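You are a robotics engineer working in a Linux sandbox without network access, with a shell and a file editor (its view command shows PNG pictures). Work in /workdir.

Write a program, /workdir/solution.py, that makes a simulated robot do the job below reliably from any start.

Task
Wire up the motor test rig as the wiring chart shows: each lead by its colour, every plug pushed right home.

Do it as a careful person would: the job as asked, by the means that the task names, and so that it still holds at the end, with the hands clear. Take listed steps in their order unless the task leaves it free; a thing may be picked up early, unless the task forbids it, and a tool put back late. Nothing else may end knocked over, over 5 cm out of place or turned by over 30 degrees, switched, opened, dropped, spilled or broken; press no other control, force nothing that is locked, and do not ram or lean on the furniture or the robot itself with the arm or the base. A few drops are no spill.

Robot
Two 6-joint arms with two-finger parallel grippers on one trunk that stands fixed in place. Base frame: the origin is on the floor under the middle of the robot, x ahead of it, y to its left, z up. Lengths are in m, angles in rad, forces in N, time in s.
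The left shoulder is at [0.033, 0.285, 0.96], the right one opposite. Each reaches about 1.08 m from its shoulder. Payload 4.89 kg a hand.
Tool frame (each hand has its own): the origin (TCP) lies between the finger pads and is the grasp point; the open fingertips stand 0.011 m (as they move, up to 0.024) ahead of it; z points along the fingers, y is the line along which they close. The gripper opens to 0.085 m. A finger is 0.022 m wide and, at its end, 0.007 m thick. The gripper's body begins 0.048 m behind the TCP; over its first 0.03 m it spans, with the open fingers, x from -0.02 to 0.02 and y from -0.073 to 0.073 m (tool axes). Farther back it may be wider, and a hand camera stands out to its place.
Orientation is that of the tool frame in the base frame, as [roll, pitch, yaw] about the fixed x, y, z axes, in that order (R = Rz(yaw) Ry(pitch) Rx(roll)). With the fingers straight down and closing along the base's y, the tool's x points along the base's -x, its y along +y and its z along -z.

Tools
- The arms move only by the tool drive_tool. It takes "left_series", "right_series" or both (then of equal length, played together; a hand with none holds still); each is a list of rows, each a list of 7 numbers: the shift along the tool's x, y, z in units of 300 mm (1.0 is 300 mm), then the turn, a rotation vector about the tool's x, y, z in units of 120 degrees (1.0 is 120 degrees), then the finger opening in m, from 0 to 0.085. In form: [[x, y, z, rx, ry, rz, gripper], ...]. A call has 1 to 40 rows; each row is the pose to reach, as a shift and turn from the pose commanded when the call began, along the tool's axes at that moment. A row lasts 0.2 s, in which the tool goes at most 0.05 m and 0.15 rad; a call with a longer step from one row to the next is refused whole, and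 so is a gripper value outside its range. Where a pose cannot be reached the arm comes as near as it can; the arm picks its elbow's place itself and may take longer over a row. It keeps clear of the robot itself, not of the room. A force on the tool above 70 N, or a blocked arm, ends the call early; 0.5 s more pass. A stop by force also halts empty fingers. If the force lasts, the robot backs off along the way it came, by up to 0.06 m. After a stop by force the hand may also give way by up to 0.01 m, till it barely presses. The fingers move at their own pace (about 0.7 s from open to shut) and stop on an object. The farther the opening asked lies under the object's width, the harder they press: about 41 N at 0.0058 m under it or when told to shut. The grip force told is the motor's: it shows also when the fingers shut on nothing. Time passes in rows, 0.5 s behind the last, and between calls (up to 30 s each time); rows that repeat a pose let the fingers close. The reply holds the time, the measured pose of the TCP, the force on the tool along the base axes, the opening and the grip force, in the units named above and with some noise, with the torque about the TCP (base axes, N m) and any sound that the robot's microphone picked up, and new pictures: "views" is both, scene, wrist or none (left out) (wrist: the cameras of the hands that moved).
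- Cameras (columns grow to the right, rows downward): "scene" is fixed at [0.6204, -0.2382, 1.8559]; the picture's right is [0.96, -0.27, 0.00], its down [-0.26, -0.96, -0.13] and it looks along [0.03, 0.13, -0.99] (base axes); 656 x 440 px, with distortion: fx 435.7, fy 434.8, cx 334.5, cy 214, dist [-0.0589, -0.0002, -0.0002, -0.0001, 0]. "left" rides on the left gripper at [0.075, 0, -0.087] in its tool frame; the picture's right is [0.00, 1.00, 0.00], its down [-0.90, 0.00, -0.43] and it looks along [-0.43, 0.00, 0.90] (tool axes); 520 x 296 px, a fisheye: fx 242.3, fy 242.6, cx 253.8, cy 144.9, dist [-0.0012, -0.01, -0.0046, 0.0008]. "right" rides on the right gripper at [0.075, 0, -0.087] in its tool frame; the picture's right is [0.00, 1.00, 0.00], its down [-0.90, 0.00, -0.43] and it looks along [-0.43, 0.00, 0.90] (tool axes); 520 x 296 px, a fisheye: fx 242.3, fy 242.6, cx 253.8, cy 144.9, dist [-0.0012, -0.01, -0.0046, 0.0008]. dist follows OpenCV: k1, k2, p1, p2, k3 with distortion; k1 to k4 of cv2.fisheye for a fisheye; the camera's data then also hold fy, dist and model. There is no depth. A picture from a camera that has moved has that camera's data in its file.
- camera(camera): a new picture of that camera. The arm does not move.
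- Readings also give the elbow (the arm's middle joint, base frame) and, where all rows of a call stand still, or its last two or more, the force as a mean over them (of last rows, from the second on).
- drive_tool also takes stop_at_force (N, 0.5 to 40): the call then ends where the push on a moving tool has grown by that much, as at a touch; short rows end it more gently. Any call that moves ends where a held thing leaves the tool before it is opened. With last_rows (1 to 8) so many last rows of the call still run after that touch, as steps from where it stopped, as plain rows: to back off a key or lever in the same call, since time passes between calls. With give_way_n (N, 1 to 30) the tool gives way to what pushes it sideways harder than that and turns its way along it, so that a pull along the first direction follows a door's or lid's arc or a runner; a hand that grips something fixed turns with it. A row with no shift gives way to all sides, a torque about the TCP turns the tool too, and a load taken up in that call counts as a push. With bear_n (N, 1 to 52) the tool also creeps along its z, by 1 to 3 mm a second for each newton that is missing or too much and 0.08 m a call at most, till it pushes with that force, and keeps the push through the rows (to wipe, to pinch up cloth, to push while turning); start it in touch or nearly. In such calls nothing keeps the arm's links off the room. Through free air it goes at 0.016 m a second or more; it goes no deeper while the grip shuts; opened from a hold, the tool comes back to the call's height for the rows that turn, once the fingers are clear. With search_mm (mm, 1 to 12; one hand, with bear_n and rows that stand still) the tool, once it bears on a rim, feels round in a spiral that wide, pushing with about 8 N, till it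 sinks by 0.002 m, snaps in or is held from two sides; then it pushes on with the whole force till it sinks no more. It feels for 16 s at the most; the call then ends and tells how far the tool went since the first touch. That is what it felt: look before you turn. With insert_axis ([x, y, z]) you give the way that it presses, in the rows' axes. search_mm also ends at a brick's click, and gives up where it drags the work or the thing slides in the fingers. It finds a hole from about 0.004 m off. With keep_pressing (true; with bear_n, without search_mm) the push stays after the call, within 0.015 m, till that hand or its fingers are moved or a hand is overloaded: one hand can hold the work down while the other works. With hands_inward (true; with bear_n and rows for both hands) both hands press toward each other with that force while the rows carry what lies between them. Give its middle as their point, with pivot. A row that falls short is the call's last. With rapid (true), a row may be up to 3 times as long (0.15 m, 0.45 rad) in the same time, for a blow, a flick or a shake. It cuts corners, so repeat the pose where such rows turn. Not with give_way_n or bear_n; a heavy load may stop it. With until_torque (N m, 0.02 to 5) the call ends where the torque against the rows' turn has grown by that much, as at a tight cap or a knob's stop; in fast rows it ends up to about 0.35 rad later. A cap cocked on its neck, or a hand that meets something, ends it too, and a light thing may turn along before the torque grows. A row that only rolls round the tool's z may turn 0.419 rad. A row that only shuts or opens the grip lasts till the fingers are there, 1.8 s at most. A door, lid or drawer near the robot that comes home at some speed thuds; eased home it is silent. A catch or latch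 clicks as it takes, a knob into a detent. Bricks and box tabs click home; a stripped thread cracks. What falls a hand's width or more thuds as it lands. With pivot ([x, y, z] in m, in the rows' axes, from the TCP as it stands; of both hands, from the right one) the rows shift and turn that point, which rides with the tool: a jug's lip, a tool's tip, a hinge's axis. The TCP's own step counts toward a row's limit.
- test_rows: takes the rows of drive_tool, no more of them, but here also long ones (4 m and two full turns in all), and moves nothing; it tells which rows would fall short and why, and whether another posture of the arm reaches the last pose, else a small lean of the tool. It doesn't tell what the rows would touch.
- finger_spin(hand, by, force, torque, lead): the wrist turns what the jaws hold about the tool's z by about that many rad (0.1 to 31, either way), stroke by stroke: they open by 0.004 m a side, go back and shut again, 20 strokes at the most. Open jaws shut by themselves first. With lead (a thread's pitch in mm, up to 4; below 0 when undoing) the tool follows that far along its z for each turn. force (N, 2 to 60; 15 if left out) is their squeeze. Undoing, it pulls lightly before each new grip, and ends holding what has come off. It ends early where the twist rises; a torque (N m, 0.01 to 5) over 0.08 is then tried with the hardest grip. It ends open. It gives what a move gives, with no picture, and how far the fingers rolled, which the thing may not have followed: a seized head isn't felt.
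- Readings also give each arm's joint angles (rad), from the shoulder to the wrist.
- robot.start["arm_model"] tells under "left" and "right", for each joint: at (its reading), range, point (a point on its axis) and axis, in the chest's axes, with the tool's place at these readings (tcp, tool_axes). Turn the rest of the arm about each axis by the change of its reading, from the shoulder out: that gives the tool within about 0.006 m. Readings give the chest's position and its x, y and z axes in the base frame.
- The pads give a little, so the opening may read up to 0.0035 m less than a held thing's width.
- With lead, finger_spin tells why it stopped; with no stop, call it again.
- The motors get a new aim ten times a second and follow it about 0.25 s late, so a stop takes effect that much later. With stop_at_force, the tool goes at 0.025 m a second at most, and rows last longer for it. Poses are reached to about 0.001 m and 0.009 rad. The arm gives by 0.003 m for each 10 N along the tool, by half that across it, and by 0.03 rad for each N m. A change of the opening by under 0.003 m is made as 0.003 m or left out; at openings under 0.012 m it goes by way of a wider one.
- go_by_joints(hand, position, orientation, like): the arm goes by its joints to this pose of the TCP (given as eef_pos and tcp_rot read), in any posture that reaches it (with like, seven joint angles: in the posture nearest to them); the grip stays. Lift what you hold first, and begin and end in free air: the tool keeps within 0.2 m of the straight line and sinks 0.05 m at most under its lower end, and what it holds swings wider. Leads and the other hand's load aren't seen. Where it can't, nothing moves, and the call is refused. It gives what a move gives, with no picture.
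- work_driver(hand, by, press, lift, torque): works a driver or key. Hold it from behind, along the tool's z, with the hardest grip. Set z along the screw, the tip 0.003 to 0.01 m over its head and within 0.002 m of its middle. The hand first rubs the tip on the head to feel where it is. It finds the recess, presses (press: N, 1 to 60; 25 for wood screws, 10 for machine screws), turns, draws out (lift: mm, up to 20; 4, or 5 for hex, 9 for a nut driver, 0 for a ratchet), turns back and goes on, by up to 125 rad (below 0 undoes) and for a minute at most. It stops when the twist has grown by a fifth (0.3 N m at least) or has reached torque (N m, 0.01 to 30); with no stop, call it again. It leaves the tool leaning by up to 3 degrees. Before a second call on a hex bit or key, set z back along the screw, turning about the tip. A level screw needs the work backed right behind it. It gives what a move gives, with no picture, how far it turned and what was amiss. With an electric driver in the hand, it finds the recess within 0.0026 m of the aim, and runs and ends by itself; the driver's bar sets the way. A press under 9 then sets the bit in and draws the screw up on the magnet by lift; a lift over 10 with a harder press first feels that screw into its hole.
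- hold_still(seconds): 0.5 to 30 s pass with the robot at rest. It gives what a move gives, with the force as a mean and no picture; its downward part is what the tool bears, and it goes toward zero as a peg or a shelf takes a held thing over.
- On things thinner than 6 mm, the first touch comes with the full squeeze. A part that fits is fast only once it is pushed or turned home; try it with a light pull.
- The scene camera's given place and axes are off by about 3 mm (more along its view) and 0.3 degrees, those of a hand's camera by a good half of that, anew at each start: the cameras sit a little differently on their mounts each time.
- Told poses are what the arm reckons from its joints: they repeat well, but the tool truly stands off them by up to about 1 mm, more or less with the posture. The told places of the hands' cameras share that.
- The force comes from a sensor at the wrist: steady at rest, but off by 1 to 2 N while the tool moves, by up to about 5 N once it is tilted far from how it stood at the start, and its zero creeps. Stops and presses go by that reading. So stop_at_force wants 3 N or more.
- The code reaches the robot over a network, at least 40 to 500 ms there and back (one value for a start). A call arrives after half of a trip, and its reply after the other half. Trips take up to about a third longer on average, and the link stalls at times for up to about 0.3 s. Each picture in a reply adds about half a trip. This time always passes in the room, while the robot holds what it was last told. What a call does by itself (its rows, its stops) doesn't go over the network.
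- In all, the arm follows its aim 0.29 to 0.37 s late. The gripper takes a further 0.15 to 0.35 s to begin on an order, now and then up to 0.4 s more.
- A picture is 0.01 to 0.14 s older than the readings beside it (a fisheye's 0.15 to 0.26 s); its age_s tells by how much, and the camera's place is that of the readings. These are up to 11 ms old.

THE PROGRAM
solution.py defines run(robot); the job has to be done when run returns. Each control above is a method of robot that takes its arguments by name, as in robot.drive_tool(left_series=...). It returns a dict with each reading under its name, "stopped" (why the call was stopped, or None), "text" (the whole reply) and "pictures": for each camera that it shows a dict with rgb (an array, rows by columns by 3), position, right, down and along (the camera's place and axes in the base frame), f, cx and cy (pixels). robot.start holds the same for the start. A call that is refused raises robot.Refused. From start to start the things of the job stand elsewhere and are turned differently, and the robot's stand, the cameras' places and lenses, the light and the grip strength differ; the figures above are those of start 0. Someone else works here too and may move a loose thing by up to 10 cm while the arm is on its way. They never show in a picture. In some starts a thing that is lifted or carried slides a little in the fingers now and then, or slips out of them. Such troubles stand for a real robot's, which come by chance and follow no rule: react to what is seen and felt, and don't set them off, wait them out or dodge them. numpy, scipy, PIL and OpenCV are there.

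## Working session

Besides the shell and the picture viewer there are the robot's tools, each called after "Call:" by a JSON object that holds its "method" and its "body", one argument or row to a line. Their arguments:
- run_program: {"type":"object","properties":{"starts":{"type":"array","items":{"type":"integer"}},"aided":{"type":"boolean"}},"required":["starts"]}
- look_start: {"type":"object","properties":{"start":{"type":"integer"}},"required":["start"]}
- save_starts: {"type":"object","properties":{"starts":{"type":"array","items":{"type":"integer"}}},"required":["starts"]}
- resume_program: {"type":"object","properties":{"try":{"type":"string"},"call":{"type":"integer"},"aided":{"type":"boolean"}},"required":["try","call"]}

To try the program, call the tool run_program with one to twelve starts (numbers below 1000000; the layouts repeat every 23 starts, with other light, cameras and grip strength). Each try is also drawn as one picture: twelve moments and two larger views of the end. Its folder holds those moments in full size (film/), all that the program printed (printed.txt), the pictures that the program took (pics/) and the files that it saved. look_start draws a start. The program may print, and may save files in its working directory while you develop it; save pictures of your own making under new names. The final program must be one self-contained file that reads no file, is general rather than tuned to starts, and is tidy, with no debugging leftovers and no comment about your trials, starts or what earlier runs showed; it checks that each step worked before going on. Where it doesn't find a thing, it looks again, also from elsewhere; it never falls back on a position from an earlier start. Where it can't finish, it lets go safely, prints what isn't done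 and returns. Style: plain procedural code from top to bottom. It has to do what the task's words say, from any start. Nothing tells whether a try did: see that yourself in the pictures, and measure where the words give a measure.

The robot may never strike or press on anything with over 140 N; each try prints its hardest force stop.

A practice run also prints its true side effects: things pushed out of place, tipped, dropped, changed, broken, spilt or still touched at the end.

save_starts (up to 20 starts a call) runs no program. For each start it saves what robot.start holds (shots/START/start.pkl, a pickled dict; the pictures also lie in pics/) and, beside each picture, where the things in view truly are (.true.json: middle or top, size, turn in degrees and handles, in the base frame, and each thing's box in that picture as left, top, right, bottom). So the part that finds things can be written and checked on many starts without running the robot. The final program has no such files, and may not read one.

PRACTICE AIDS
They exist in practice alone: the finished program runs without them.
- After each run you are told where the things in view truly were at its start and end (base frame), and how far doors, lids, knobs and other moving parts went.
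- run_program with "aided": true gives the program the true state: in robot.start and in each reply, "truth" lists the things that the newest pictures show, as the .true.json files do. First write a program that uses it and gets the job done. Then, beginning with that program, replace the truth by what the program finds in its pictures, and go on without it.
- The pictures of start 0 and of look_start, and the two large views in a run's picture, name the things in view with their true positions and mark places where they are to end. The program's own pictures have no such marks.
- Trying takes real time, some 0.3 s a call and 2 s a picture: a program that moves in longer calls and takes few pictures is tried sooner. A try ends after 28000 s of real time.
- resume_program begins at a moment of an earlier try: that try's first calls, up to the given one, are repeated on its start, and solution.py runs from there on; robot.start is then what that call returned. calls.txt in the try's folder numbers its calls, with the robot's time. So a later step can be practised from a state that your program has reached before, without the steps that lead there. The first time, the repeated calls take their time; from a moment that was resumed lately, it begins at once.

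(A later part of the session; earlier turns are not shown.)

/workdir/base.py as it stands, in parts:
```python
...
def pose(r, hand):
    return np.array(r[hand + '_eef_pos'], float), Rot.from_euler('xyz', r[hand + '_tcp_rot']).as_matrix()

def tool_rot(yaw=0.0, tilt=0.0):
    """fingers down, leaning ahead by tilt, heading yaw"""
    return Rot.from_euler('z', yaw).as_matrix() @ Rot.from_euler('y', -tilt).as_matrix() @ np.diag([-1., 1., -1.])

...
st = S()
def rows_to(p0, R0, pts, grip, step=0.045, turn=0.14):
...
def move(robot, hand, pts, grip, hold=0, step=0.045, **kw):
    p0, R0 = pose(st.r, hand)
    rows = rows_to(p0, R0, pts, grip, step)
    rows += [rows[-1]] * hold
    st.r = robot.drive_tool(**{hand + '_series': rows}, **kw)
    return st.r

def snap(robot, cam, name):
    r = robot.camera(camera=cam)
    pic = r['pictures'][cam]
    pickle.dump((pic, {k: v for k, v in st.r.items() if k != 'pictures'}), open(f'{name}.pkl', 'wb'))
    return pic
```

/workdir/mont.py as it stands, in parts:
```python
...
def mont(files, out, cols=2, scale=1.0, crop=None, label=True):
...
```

View /workdir/tmp/a.png

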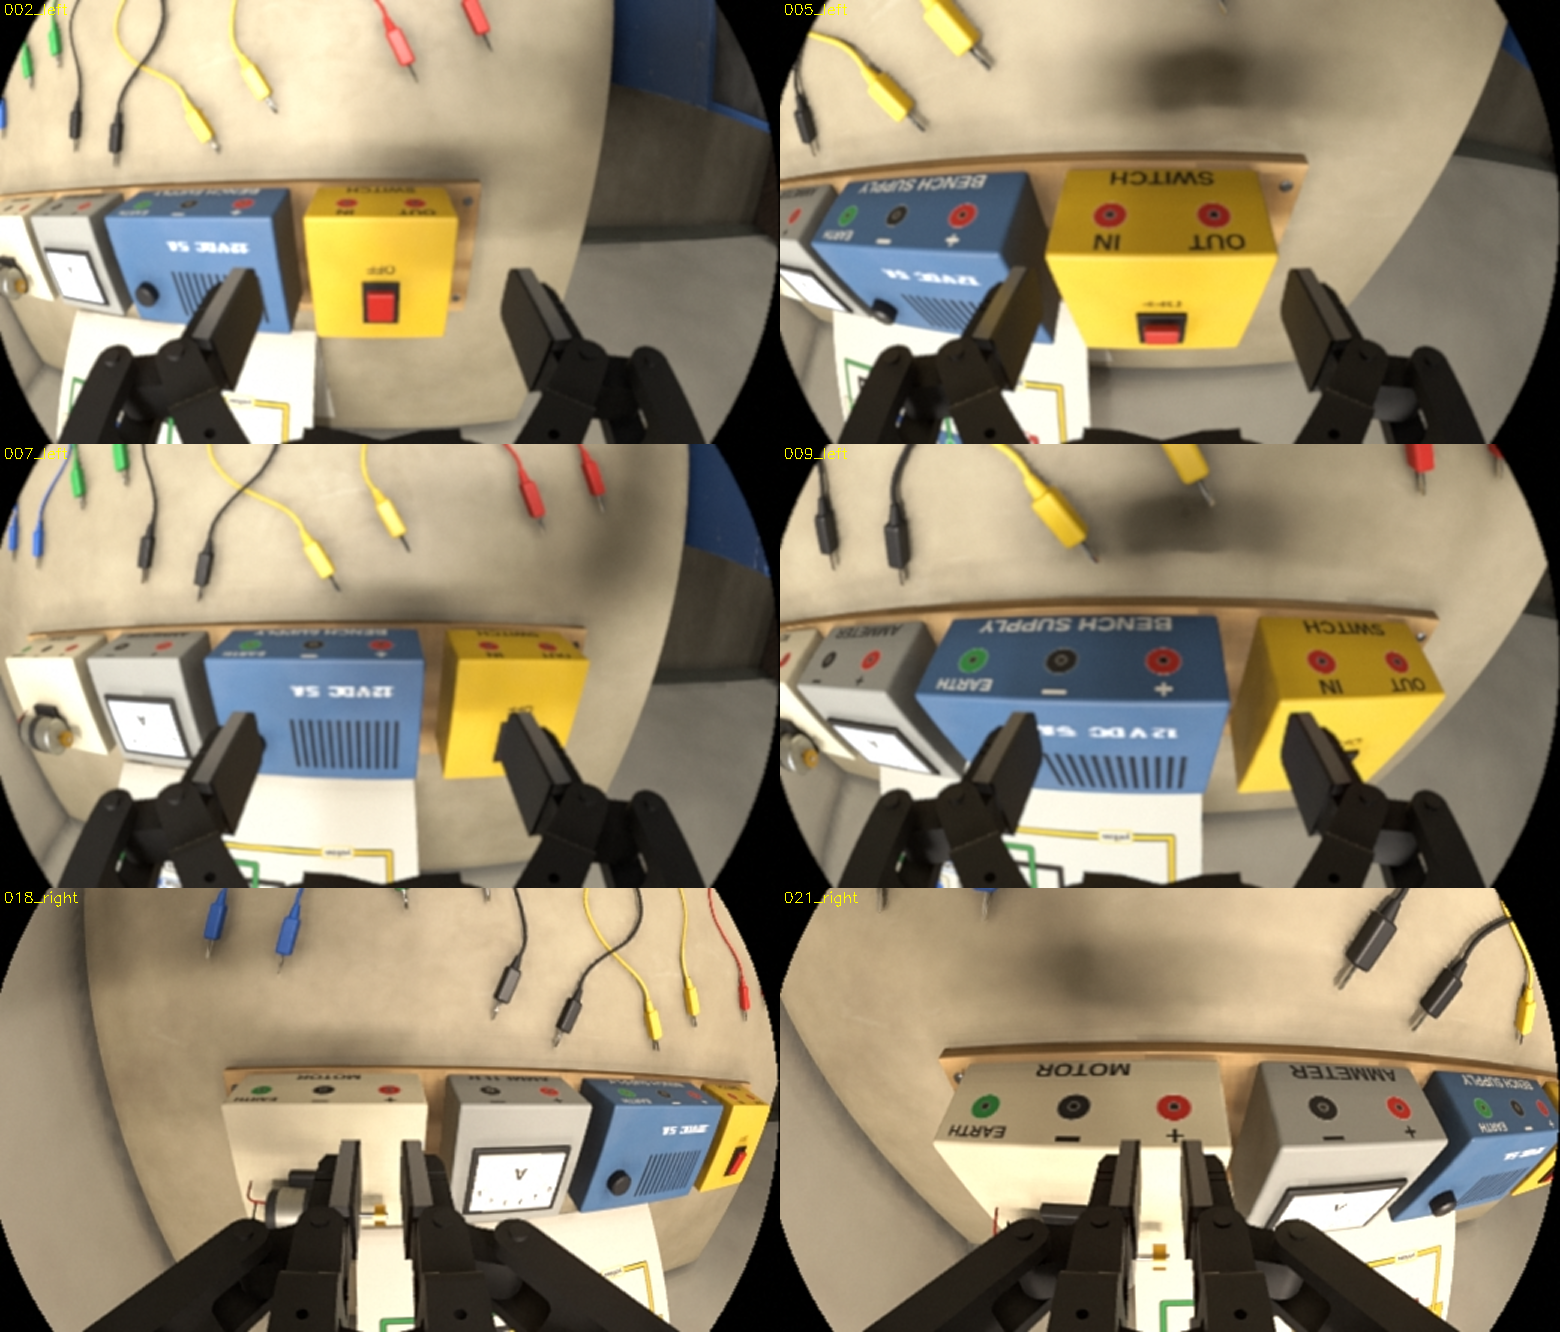

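```bash
cd /workdir; cat > cam.py <<'EOF'
import numpy as np, cv2
def axes(pic):
    A = np.array([pic['right'], pic['down'], pic['along']], float)
    u, _, vt = np.linalg.svd(A)
    return u @ vt

def project(pic, P):
    q = (np.asarray(P, float) - np.asarray(pic['position'])) @ axes(pic).T
    k = pic.get('dist', np.zeros(5))
    if pic.get('model') == 'fisheye':
        rho = np.hypot(q[..., 0], q[..., 1]) + 1e-12
        t = np.arctan2(rho, q[..., 2])
        s = t * (1 + k[0] * t**2 + k[1] * t**4 + k[2] * t**6 + k[3] * t**8) / rho
        x, y = q[..., 0] * s, q[..., 1] * s
    else:
        z = np.maximum(q[..., 2], 1e-6)
        a, b = q[..., 0] / z, q[..., 1] / z
        r2 = np.minimum(a * a + b * b, 3.0)
        s = 1 + k[0] * r2 + k[1] * r2**2 + k[4] * r2**3
        x = a * s + 2 * k[2] * a * b + k[3] * (r2 + 2 * a * a)
        y = b * s + k[2] * (r2 + 2 * b * b) + 2 * k[3] * a * b
    return np.stack([pic['f'] * x + pic['cx'], pic.get('fy', pic['f']) * y + pic['cy']], -1)

def rays(pic, uv):
    uv = np.asarray(uv, float)
    x, y = (uv[..., 0] - pic['cx']) / pic['f'], (uv[..., 1] - pic['cy']) / pic.get('fy', pic['f'])
    k = pic.get('dist', np.zeros(5))
    rd = np.hypot(x, y) + 1e-12
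    t = rd.copy()
    if pic.get('model') == 'fisheye':
        for _ in range(8):
            t = np.minimum(rd / (1 + k[0] * t**2 + k[1] * t**4 + k[2] * t**6 + k[3] * t**8), 1.6)
        d = np.stack([x / rd * np.sin(t), y / rd * np.sin(t), np.cos(t)], -1)
    else:
        for _ in range(8):
            t = rd / (1 + k[0] * t**2 + k[1] * t**4 + k[4] * t**6)
        d = np.stack([x / rd * t, y / rd * t, np.ones_like(t)], -1)
        d /= np.linalg.norm(d, axis=-1, keepdims=True)
    return d @ axes(pic)

def on_plane(pic, uv, point, normal):
    d = rays(pic, uv)
    o = np.asarray(pic['position'], float)
    return o + d * (((np.asarray(point) - o) @ normal) / (d @ normal))[..., None]

def triangulate(obs):
    A, b = np.zeros((3, 3)), np.zeros(3)
    for pic, uv in obs:
        d = rays(pic, uv); M = np.eye(3) - np.outer(d, d)
        A += M; b += M @ np.asarray(pic['position'])
    return np.linalg.solve(A, b)

def rectify(pic, origin, ex, ey, nx, ny, res):
    gx, gy = np.meshgrid(np.arange(nx) * res, np.arange(ny) * res)
    P = np.asarray(origin) + gx[..., None] * np.asarray(ex) + gy[..., None] * np.asarray(ey)
    uv = project(pic, P).astype(np.float32)
    return cv2.remap(pic['rgb'], uv[..., 0], uv[..., 1], cv2.INTER_CUBIC)
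EOF
cat > t1.py <<'EOF'
from cam import *; import pickle
L=lambda n: pickle.load(open(f'runs/003_start0/{n}.pkl','rb'))[0]
a,b,c,d=L('left_0.12_0.87'),L('left_0.0_0.87'),L('left_0.12_0.98'),L('left_0.0_0.98')
f=lambda x,y,ox,oy:((x-ox+.5)/1.5-.5,(y-oy+.5)/1.5-.5)
print(triangulate([(a,f(1213,214,780,0)),(b,f(1396,661,780,444)),(c,f(414,204,0,0))]))
print(triangulate([(a,f(1109,214,780,0)),(b,f(1321,661,780,444)),(c,f(346,204,0,0))]))
print(triangulate([(a,f(962,215,780,0)),(b,f(1163,660,780,444)),(c,f(243,204,0,0))]))
print(triangulate([(a,f(846,214,780,0)),(b,f(973,660,780,444)),(d,f(250,645,0,444))]))
e,g=L('right_-0.35_0.98'),L('right_-0.35_0.87')
print(triangulate([(e,f(261,1090,0,888)),(g,f(985,1105,780,888))]))
print(triangulate([(e,f(389,1090,0,888)),(g,f(1173,1106,780,888))]))
EOF
python3 t1.py
```

```text
[0.86248667 0.14849544 0.79108631]
[0.8623583  0.09215404 0.79116299]
[0.86206755 0.00102102 0.79099863]
[ 0.86106592 -0.11124811  0.79109297]
[ 0.86263675 -0.45292179  0.7914748 ]
[ 0.86337784 -0.34343963  0.79145879]
```

```bash
cd /workdir; cat > t2.py <<'EOF'
from cam import *; import pickle
L=lambda n: pickle.load(open(f'runs/003_start0/{n}.pkl','rb'))[0]
out=[]
for n in ['left_0.12_0.87','left_-0.1_0.87','right_-0.2_0.87','right_-0.35_0.87']:
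    out.append(rectify(L(n),(0.862,0.22,0.84),(0,-1,0),(0,0,-1),1480,220,0.0005))
top=rectify(L('left_-0.1_0.98'),(0.90,0.22,0.747),(0,-1,0),(-1,0,0),1480,400,0.0005)
im=np.vstack(out+[top])
for k in range(0,1480,100): cv2.line(im,(k,0),(k,8),(255,0,0),1)
cv2.imwrite('tmp/a.png',im[...,::-1])
EOF
python3 t2.py
```

```text
(no output)
```

View /workdir/tmp/a.png

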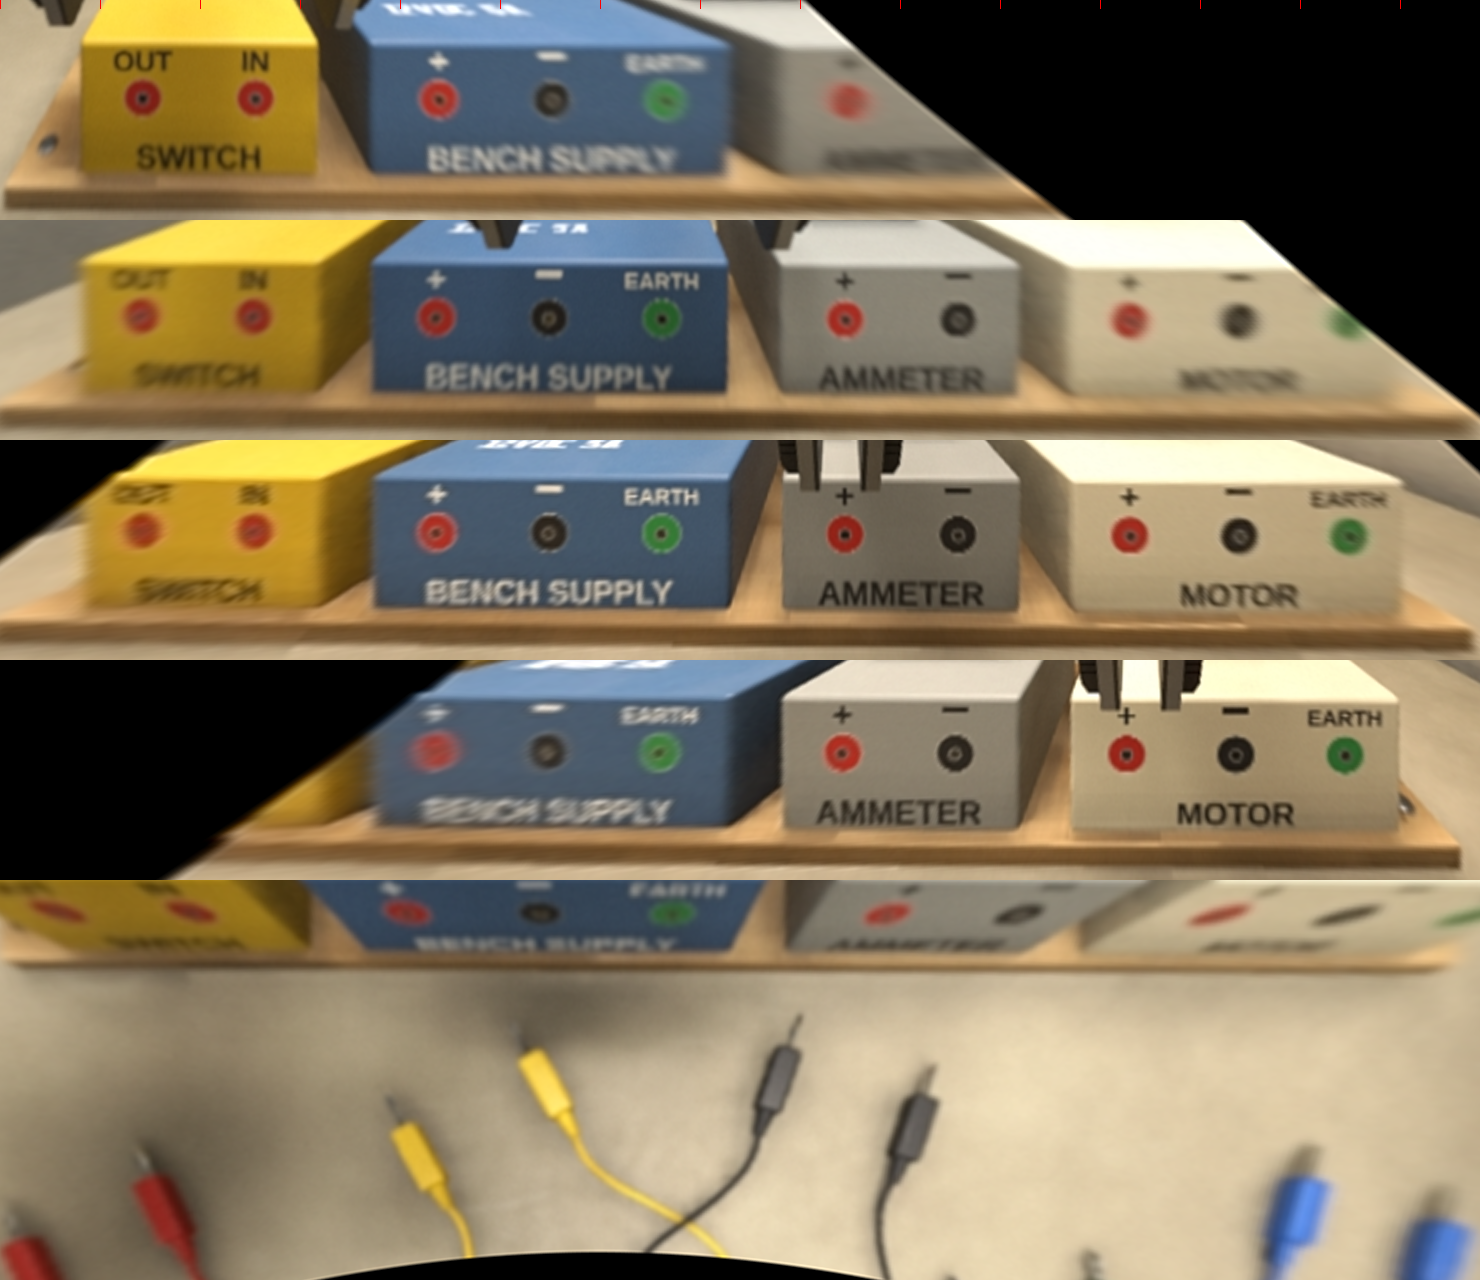

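```bash
cd /workdir; cat cam.py base.py > solution.py; cat >> solution.py <<'EOF'

def show(tag, hand):
    r = st.r
    print(tag, r['clock'], r[hand+'_eef_pos'], r[hand+'_tcp_rot'], 'F', r[hand+'_contact_force'], r.get(hand+'_mean force'), 'w', r[hand+'_gripper_width'], r[hand+'_grasp_force'], r['stopped'])

def truth(r, col):
    for t in r['truth']:
        if t['name'] == col + ' plug': print('   ', t['name'], t['centre'], t.get('yaw'), t.get('tilt'))

def run(robot):
    st.r = robot.start
    hand = 'left'; tilt = 0.35
    yaw = np.radians(29); a = np.array([np.cos(yaw), np.sin(yaw), 0])
    body = np.array([0.77, 0.013, 0.747]) - 0.009 * a
    R = tool_rot(yaw, tilt)
    tip = body.copy(); tip[2] = 0.7415 + 0.011 * np.sin(tilt)
    g = tip - 0.0235 * R[:, 2]
    up = np.array([0, 0, 1.])
    move(robot, hand, [(g + 0.05 * up, R)], 0.035, hold=3); show('above', hand)
    snap(robot, hand, 'above')
    move(robot, hand, [(g, R)], 0.035, hold=3, step=0.015); show('down', hand)
    snap(robot, hand, 'down')
    move(robot, hand, [(g, R)], 0.0, hold=3); show('shut', hand)
    snap(robot, hand, 'shut')
    off = R.T @ (body + 0.035 * a - g)
    print('pin tip in tool', off)
    move(robot, hand, [(g + 0.05 * up, R)], 0.0, hold=3, step=0.015); show('lift', hand)
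    snap(robot, hand, 'lift')
    truth(robot.camera(camera='scene'), 'yellow')
    R = tool_rot(0, tilt); s = np.array([0.8624, 0.1485, 0.7911]); n = np.array([1., 0, 0])
    at = lambda d: (s + d * n - R @ off, R)
    move(robot, hand, [at(-0.025)], 0.0, hold=3, step=0.025); show('front', hand)
    snap(robot, hand, 'front')
    move(robot, hand, [at(-0.003)], 0.0, hold=3, step=0.01); show('near', hand)
    snap(robot, hand, 'near')
    for d in np.arange(-0.001, 0.026, 0.002):
        move(robot, hand, [at(d)], 0.0, hold=3); show(f'd={d:.3f} {(pose(st.r, hand)[0] + R @ off - s).round(4)}', hand)
        if 'sound' in st.r['text'] or 'click' in st.r['text']: print(st.r['text'])
        if abs(st.r[hand+'_contact_force'][0]) > 35: break
    snap(robot, hand, 'in')
    p, _ = pose(st.r, hand)
    move(robot, hand, [(p, R)], 0.03, hold=3); show('open', hand)
    snap(robot, hand, 'open')
    move(robot, hand, [(p + 0.06 * up, R)], 0.03, hold=3, step=0.02); show('away', hand)
    snap(robot, hand, 'away')
    truth(robot.camera(camera='scene'), 'yellow')
EOF
```

```text
(no output)
```

Call:
{"method": "run_program", "body": {
  "starts": [23],
  "aided": true
}}

```text
start 23: the program ran to its end; ended at 46 s after 32 calls; force stops 1, the hardest at 70 N; side effects: none; picture: runs/004_start23/film.png
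truly, at the start (base frame, m): red lead middle [0.614, 0.117, 0.742]; red plug middle [0.713, 0.205, 0.747], turned -64.0 degrees; red plug middle [0.744, 0.14, 0.747], turned -64.0 degrees; yellow lead middle [0.677, -0.08, 0.743]; yellow plug middle [0.77, 0.013, 0.747], turned -61.0 degrees; yellow plug middle [0.806, -0.049, 0.747], turned -60.0 degrees; black lead middle [0.678, -0.165, 0.744]; black plug middle [0.81, -0.172, 0.747], turned -109.0 degrees; black plug middle [0.786, -0.24, 0.747], turned -109.0 degrees; green lead middle [0.559, -0.318, 0.737]; green plug middle [0.678, -0.262, 0.747], turned -80.0 degrees; green plug middle [0.69, -0.333, 0.747], turned -80.0 degrees; blue lead middle [0.613, -0.43, 0.742]; blue plug middle [0.745, -0.433, 0.747], turned -107.0 degrees; blue plug middle [0.723, -0.502, 0.747], turned -107.0 degrees
truly, at the end (base frame, m): red lead middle [0.614, 0.118, 0.742]; red plug middle [0.713, 0.205, 0.747], turned -64.0 degrees; red plug middle [0.744, 0.14, 0.747], turned -64.0 degrees; yellow lead middle [0.711, 0.074, 0.754]; yellow plug middle [0.854, 0.148, 0.792], turned -90.0 degrees; yellow plug middle [0.81, -0.056, 0.747], turned -123.0 degrees; black lead middle [0.678, -0.164, 0.743]; black plug middle [0.81, -0.172, 0.747], turned -109.0 degrees; black plug middle [0.786, -0.24, 0.747], turned -109.0 degrees; green lead middle [0.559, -0.318, 0.737]; green plug middle [0.678, -0.262, 0.747], turned -80.0 degrees; green plug middle [0.69, -0.333, 0.747], turned -80.0 degrees; blue lead middle [0.613, -0.43, 0.742]; blue plug middle [0.745, -0.433, 0.747], turned -107.0 degrees; blue plug middle [0.723, -0.502, 0.747], turned -107.0 degrees; wiring chart middle [1.155, -0.165, 0.873], turned -88.0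 degrees
ne
near 16.9 [0.8159, 0.1485, 0.8107] [3.138, 0.352, 3.138] F [0.4, 1.3, -0.3] [0.58, 1.13, -0.22] w 0.0139 36.1 None
d=-0.001 [-0.001  -0.0003  0.0005] 19.1 [0.8183, 0.1482, 0.8119] [-3.141, 0.344, 3.14] F [0.3, 0.9, -0.6] [0.38, 0.8, -0.61] w 0.0139 35.7 None
d=0.001 [0.0005 0.0009 0.0005] 20.8 [0.8198, 0.1494, 0.8119] [-3.135, 0.356, 3.141] F [0.4, 0.7, 0.1] [0.58, 0.75, 0.14] w 0.0139 35.5 None
d=0.003 [ 0.0037 -0.0011  0.0006] 22.6 [0.823, 0.1474, 0.812] [3.138, 0.356, -3.138] F [-0.6, 0.3, 2.9] [-1.04, 0.31, 2.48] w 0.0139 35.7 None
d=0.005 [ 0.004  -0.0003  0.0008] 24.3 [0.8233, 0.1482, 0.8122] [-3.14, 0.351, 3.136] F [-4.3, -0.8, 4.3] [-4.07, -0.63, 4.43] w 0.0139 35.7 None
d=0.007 [ 0.0059 -0.0005  0.001 ] 26.1 [0.8252, 0.148, 0.8124] [3.142, 0.344, 3.138] F [-7.0, -1.5, 6.8] [-6.77, -1.35, 6.79] w 0.0139 35.5 None
d=0.009 [ 0.0102 -0.0007  0.0003] 27.8 [0.8295, 0.1478, 0.8117] [-3.138, 0.353, -3.14] F [-3.8, -1.9, 7.1] [-3.75, -1.94, 7.15] w 0.0139 35.8 None
d=0.011 [ 0.0102 -0.0006  0.0002] 29.6 [0.8295, 0.1479, 0.8116] [-3.136, 0.353, -3.142] F [-4.9, -3.3, 8.1] [-4.63, -3.33, 8.06] w 0.0139 35.6 None
d=0.013 [ 0.0124 -0.0006  0.0006] 31.3 [0.8317, 0.1479, 0.812] [3.138, 0.344, 3.138] F [-8.5, -5.2, 8.3] [-8.12, -5.36, 8.36] w 0.0139 35.7 None
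d=0.015 [ 0.0135 -0.0006  0.0005] 33.0 [0.8328, 0.1479, 0.8119] [-3.138, 0.346, -3.138] F [-13.1, -6.5, 8.7] [-12.83, -6.3, 8.87] w 0.0139 35.6 None
d=0.017 [ 0.0163 -0.0007  0.0003] 34.8 [0.8356, 0.1478, 0.8117] [3.138, 0.346, 3.138] F [-18.0, -6.5, 11.2] [-17.85, -7.04, 10.85] w 0.0139 35.7 None
d=0.019 [ 0.0182 -0.0005 -0.0001] 36.5 [0.8375, 0.148, 0.8113] [3.142, 0.347, -3.14] F [-18.9, -7.4, 10.7] [-18.53, -7.41, 10.71] w 0.0139 35.9 None
d=0.021 [ 0.0183 -0.0004  0.0001] 38.3 [0.8376, 0.1481, 0.8115] [-3.14, 0.342, 3.139] F [-27.7, -7.1, 10.6] [-27.45, -7.24, 10.83] w 0.0139 35.8 None
d=0.023 [ 0.0185 -0.0005  0.0002] 40.0 [0.8378, 0.148, 0.8116] [3.142, 0.338, -3.141] F [-39.8, -7.0, 12.6] [-39.46, -7.14, 12.49] w 0.0139 36.0 None
open 42.5 [0.8439, 0.1511, 0.81] [3.133, 0.36, -3.14] F [0.7, 0.4, -1.2] [-14.21, 1.71, 17.35] w 0.0281 2.0 stopped in row 3 (left hand): the force on the tool passed its limit at 70 N (the readings are from after the stop); the commanded pose is now the measured one
away 45.2 [0.8383, 0.1474, 0.8721] [3.138, 0.349, -3.138] F [0.8, 0.6, -0.2] [0.77, 0.63, 0.0] w 0.0304 0.0 None
    yellow plug [0.854, 0.148, 0.792] -90.0 91
    yellow plug [0.81, -0.056, 0.747] -123.0 90
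```

```bash
cd /workdir; head -12 runs/004_start23/printed.txt | cut -c1-220; cat > pk.py <<'EOF'
import sys,pickle; from mont import *
d=sys.argv[1]; ims=[]
for n in sys.argv[4:]:
    im=pickle.load(open(f'{d}/{n}.pkl','rb'))[0]['rgb'][...,::-1].copy(); ims.append(im[20:296,130:380].copy()); cv2.putText(ims[-1],n,(3,14),0,0.4,(0,255,255),1)
mont(ims,'tmp/a.png',int(sys.argv[2]),float(sys.argv[3]))
EOF
python3 pk.py runs/004_start23 3 2 above down shut lift front near in open away
```

```text
above 3.2 [0.7544, 0.0041, 0.8171] [-3.141, 0.349, -2.636] F [1.0, 0.3, -0.1] [1.66, 0.04, -0.32] w 0.0352 0.0 None
down 6.0 [0.7553, 0.0051, 0.7672] [-3.141, 0.349, -2.636] F [1.4, 0.1, -0.4] [1.39, 0.29, -0.56] w 0.0352 0.0 None
shut 8.1 [0.7553, 0.0051, 0.7674] [-3.141, 0.349, -2.636] F [1.3, 0.3, 0.2] [1.28, 0.35, -0.09] w 0.0139 35.9 None
pin tip in tool [-3.34706149e-02 -4.86664810e-18  3.38780706e-02]
lift 10.8 [0.7548, 0.0041, 0.8174] [-3.141, 0.349, -2.636] F [0.6, 0.8, -1.0] [0.62, 0.89, -0.96] w 0.0139 35.9 None
    yellow plug [0.769, 0.013, 0.797] -61.0 90
    yellow plug [0.806, -0.049, 0.747] -60.0 90
front 14.3 [0.7942, 0.1487, 0.8125] [3.138, 0.352, -3.136] F [0.5, 0.5, 0.0] [0.56, 0.6, -0.22] w 0.0139 35.5 None
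near 16.9 [0.8159, 0.1485, 0.8107] [3.138, 0.352, 3.138] F [0.4, 1.3, -0.3] [0.58, 1.13, -0.22] w 0.0139 36.1 None
d=-0.001 [-0.001  -0.0003  0.0005] 19.1 [0.8183, 0.1482, 0.8119] [-3.141, 0.344, 3.14] F [0.3, 0.9, -0.6] [0.38, 0.8, -0.61] w 0.0139 35.7 None
d=0.001 [0.0005 0.0009 0.0005] 20.8 [0.8198, 0.1494, 0.8119] [-3.135, 0.356, 3.141] F [0.4, 0.7, 0.1] [0.58, 0.75, 0.14] w 0.0139 35.5 None
d=0.003 [ 0.0037 -0.0011  0.0006] 22.6 [0.823, 0.1474, 0.812] [3.138, 0.356, -3.138] F [-0.6, 0.3, 2.9] [-1.04, 0.31, 2.48] w 0.0139 35.7 None
```

View /workdir/tmp/a.png

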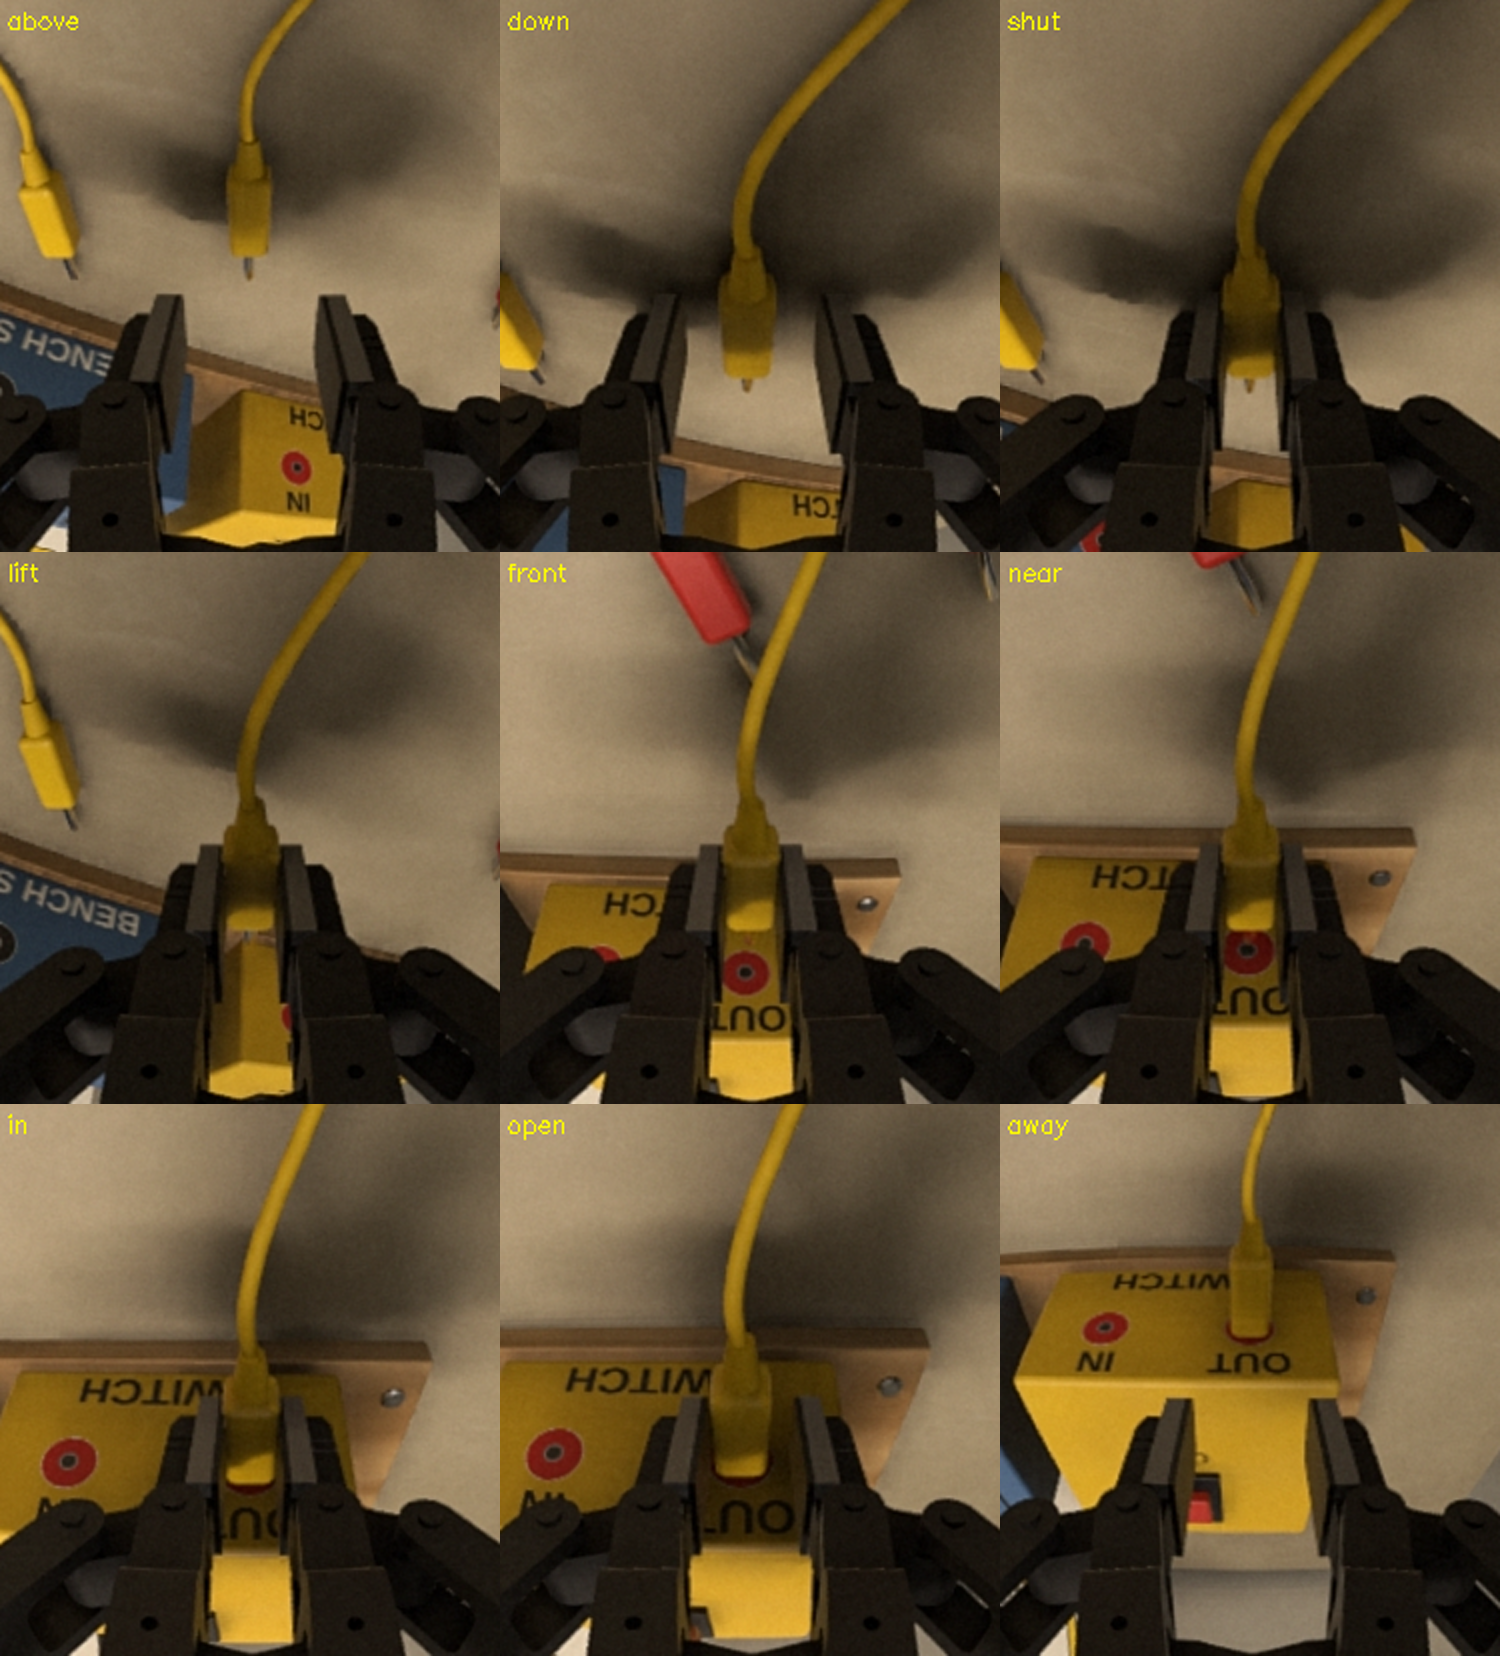

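```bash
cd /workdir; cat cam.py base.py > solution.py; cat >> solution.py <<'EOF'

def both(robot, tl, tr, name):
    rows = {}
    for hand, t in (('left', tl), ('right', tr)):
        p0, R0 = pose(st.r, hand)
        rows[hand] = rows_to(p0, R0, [t], 0.085)
    n = max(map(len, rows.values())) + 2
    for h in rows: rows[h] += [rows[h][-1]] * (n - len(rows[h]))
    st.r = robot.drive_tool(left_series=rows['left'], right_series=rows['right'], views='wrist')
    pickle.dump(st.r, open(name + '.pkl', 'wb'))
    print(name, st.r['left_eef_pos'], st.r['right_eef_pos'], st.r['stopped'])

def run(robot):
    st.r = robot.start
    T = lambda x, y, z, t: ((x, y, z), tool_rot(0, t))
    both(robot, T(0.70, 0.15, 1.02, -0.1), T(0.70, -0.3, 1.02, -0.1), 'top')
    both(robot, T(0.80, 0.1, 1.0, 0.95), T(0.80, -0.25, 1.0, 0.95), 'chart')
    both(robot, T(0.68, 0.12, 0.95, 0.6), T(0.68, -0.27, 0.95, 0.6), 'over')
    both(robot, T(0.79, 0.0, 0.87, 0.55), T(0.79, -0.38, 0.87, 0.55), 'close1')
    both(robot, T(0.79, 0.15, 0.87, 0.55), T(0.79, -0.2, 0.87, 0.55), 'close2')
EOF
```

```text
(no output)
```

Call:
{"method": "run_program", "body": {
  "starts": [1]
}}

```text
start 1: the program ran to its end; ended at 12 s after 5 calls; force stops 0; side effects: none; picture: runs/005_start1/film.png
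truly, at the start (base frame, m): red lead middle [0.605, 0.198, 0.745]; red plug middle [0.732, 0.228, 0.747], turned -92.0 degrees; red plug middle [0.732, 0.156, 0.747], turned -89.0 degrees; yellow lead middle [0.678, 0.137, 0.746]; yellow plug middle [0.809, 0.159, 0.747], turned -96.0 degrees; yellow plug middle [0.801, 0.088, 0.747], turned -97.0 degrees; black lead middle [0.665, 0.078, 0.743]; black plug middle [0.788, 0.031, 0.747], turned -127.0 degrees; black plug middle [0.744, -0.026, 0.747], turned -127.0 degrees; green lead middle [0.637, -0.268, 0.743]; green plug middle [0.74, -0.19, 0.747], turned -65.0 degrees; green plug middle [0.771, -0.256, 0.747], turned -65.0 degrees; blue lead middle [0.583, -0.421, 0.74]; blue plug middle [0.688, -0.342, 0.747], turned -69.0 degrees; blue plug middle [0.714, -0.41, 0.747], turned -69.0 degrees
truly, at the end (base frame, m): red lead middle [0.605, 0.198, 0.745]; red plug middle [0.732, 0.228, 0.747], turned -92.0 degrees; red plug middle [0.732, 0.156, 0.747], turned -89.0 degrees; yellow lead middle [0.678, 0.137, 0.746]; yellow plug middle [0.809, 0.159, 0.747], turned -96.0 degrees; yellow plug middle [0.801, 0.088, 0.747], turned -97.0 degrees; black lead middle [0.665, 0.078, 0.743]; black plug middle [0.788, 0.031, 0.747], turned -127.0 degrees; black plug middle [0.744, -0.026, 0.747], turned -127.0 degrees; green lead middle [0.637, -0.268, 0.743]; green plug middle [0.74, -0.19, 0.747], turned -65.0 degrees; green plug middle [0.771, -0.256, 0.747], turned -65.0 degrees; blue lead middle [0.583, -0.421, 0.74]; blue plug middle [0.688, -0.342, 0.747], turned -69.0 degrees; blue plug middle [0.714, -0.41, 0.747], turned -69.0 degrees; wiring chart middle [1.142, 0.037, 0.873], turned -85.0 degrees
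top [0.7003, 0.1504, 1.0197] [0.6997, -0.3003, 1.0199] None
chart [0.7994, 0.0994, 1.0007] [0.8001, -0.2495, 0.9996] None
over [0.6804, 0.1201, 0.9493] [0.6801, -0.2702, 0.9499] None
close1 [0.7896, 0.0002, 0.8698] [0.79, -0.3793, 0.8696] None
close2 [0.7902, 0.1495, 0.8694] [0.7895, -0.2006, 0.8705] None
```

```bash
cd /workdir; python3 - <<'EOF'
import pickle; from mont import *
ims=[]
for n in ['top','chart','over','close1']:
    r=pickle.load(open(f'runs/005_start1/{n}.pkl','rb'))
    ims+=[r['pictures'][h]['rgb'][::-1,::-1,::-1] for h in ('left','right')]
mont(ims,'tmp/a.png',2,1.2)
EOF
```

```text
(no output)
```

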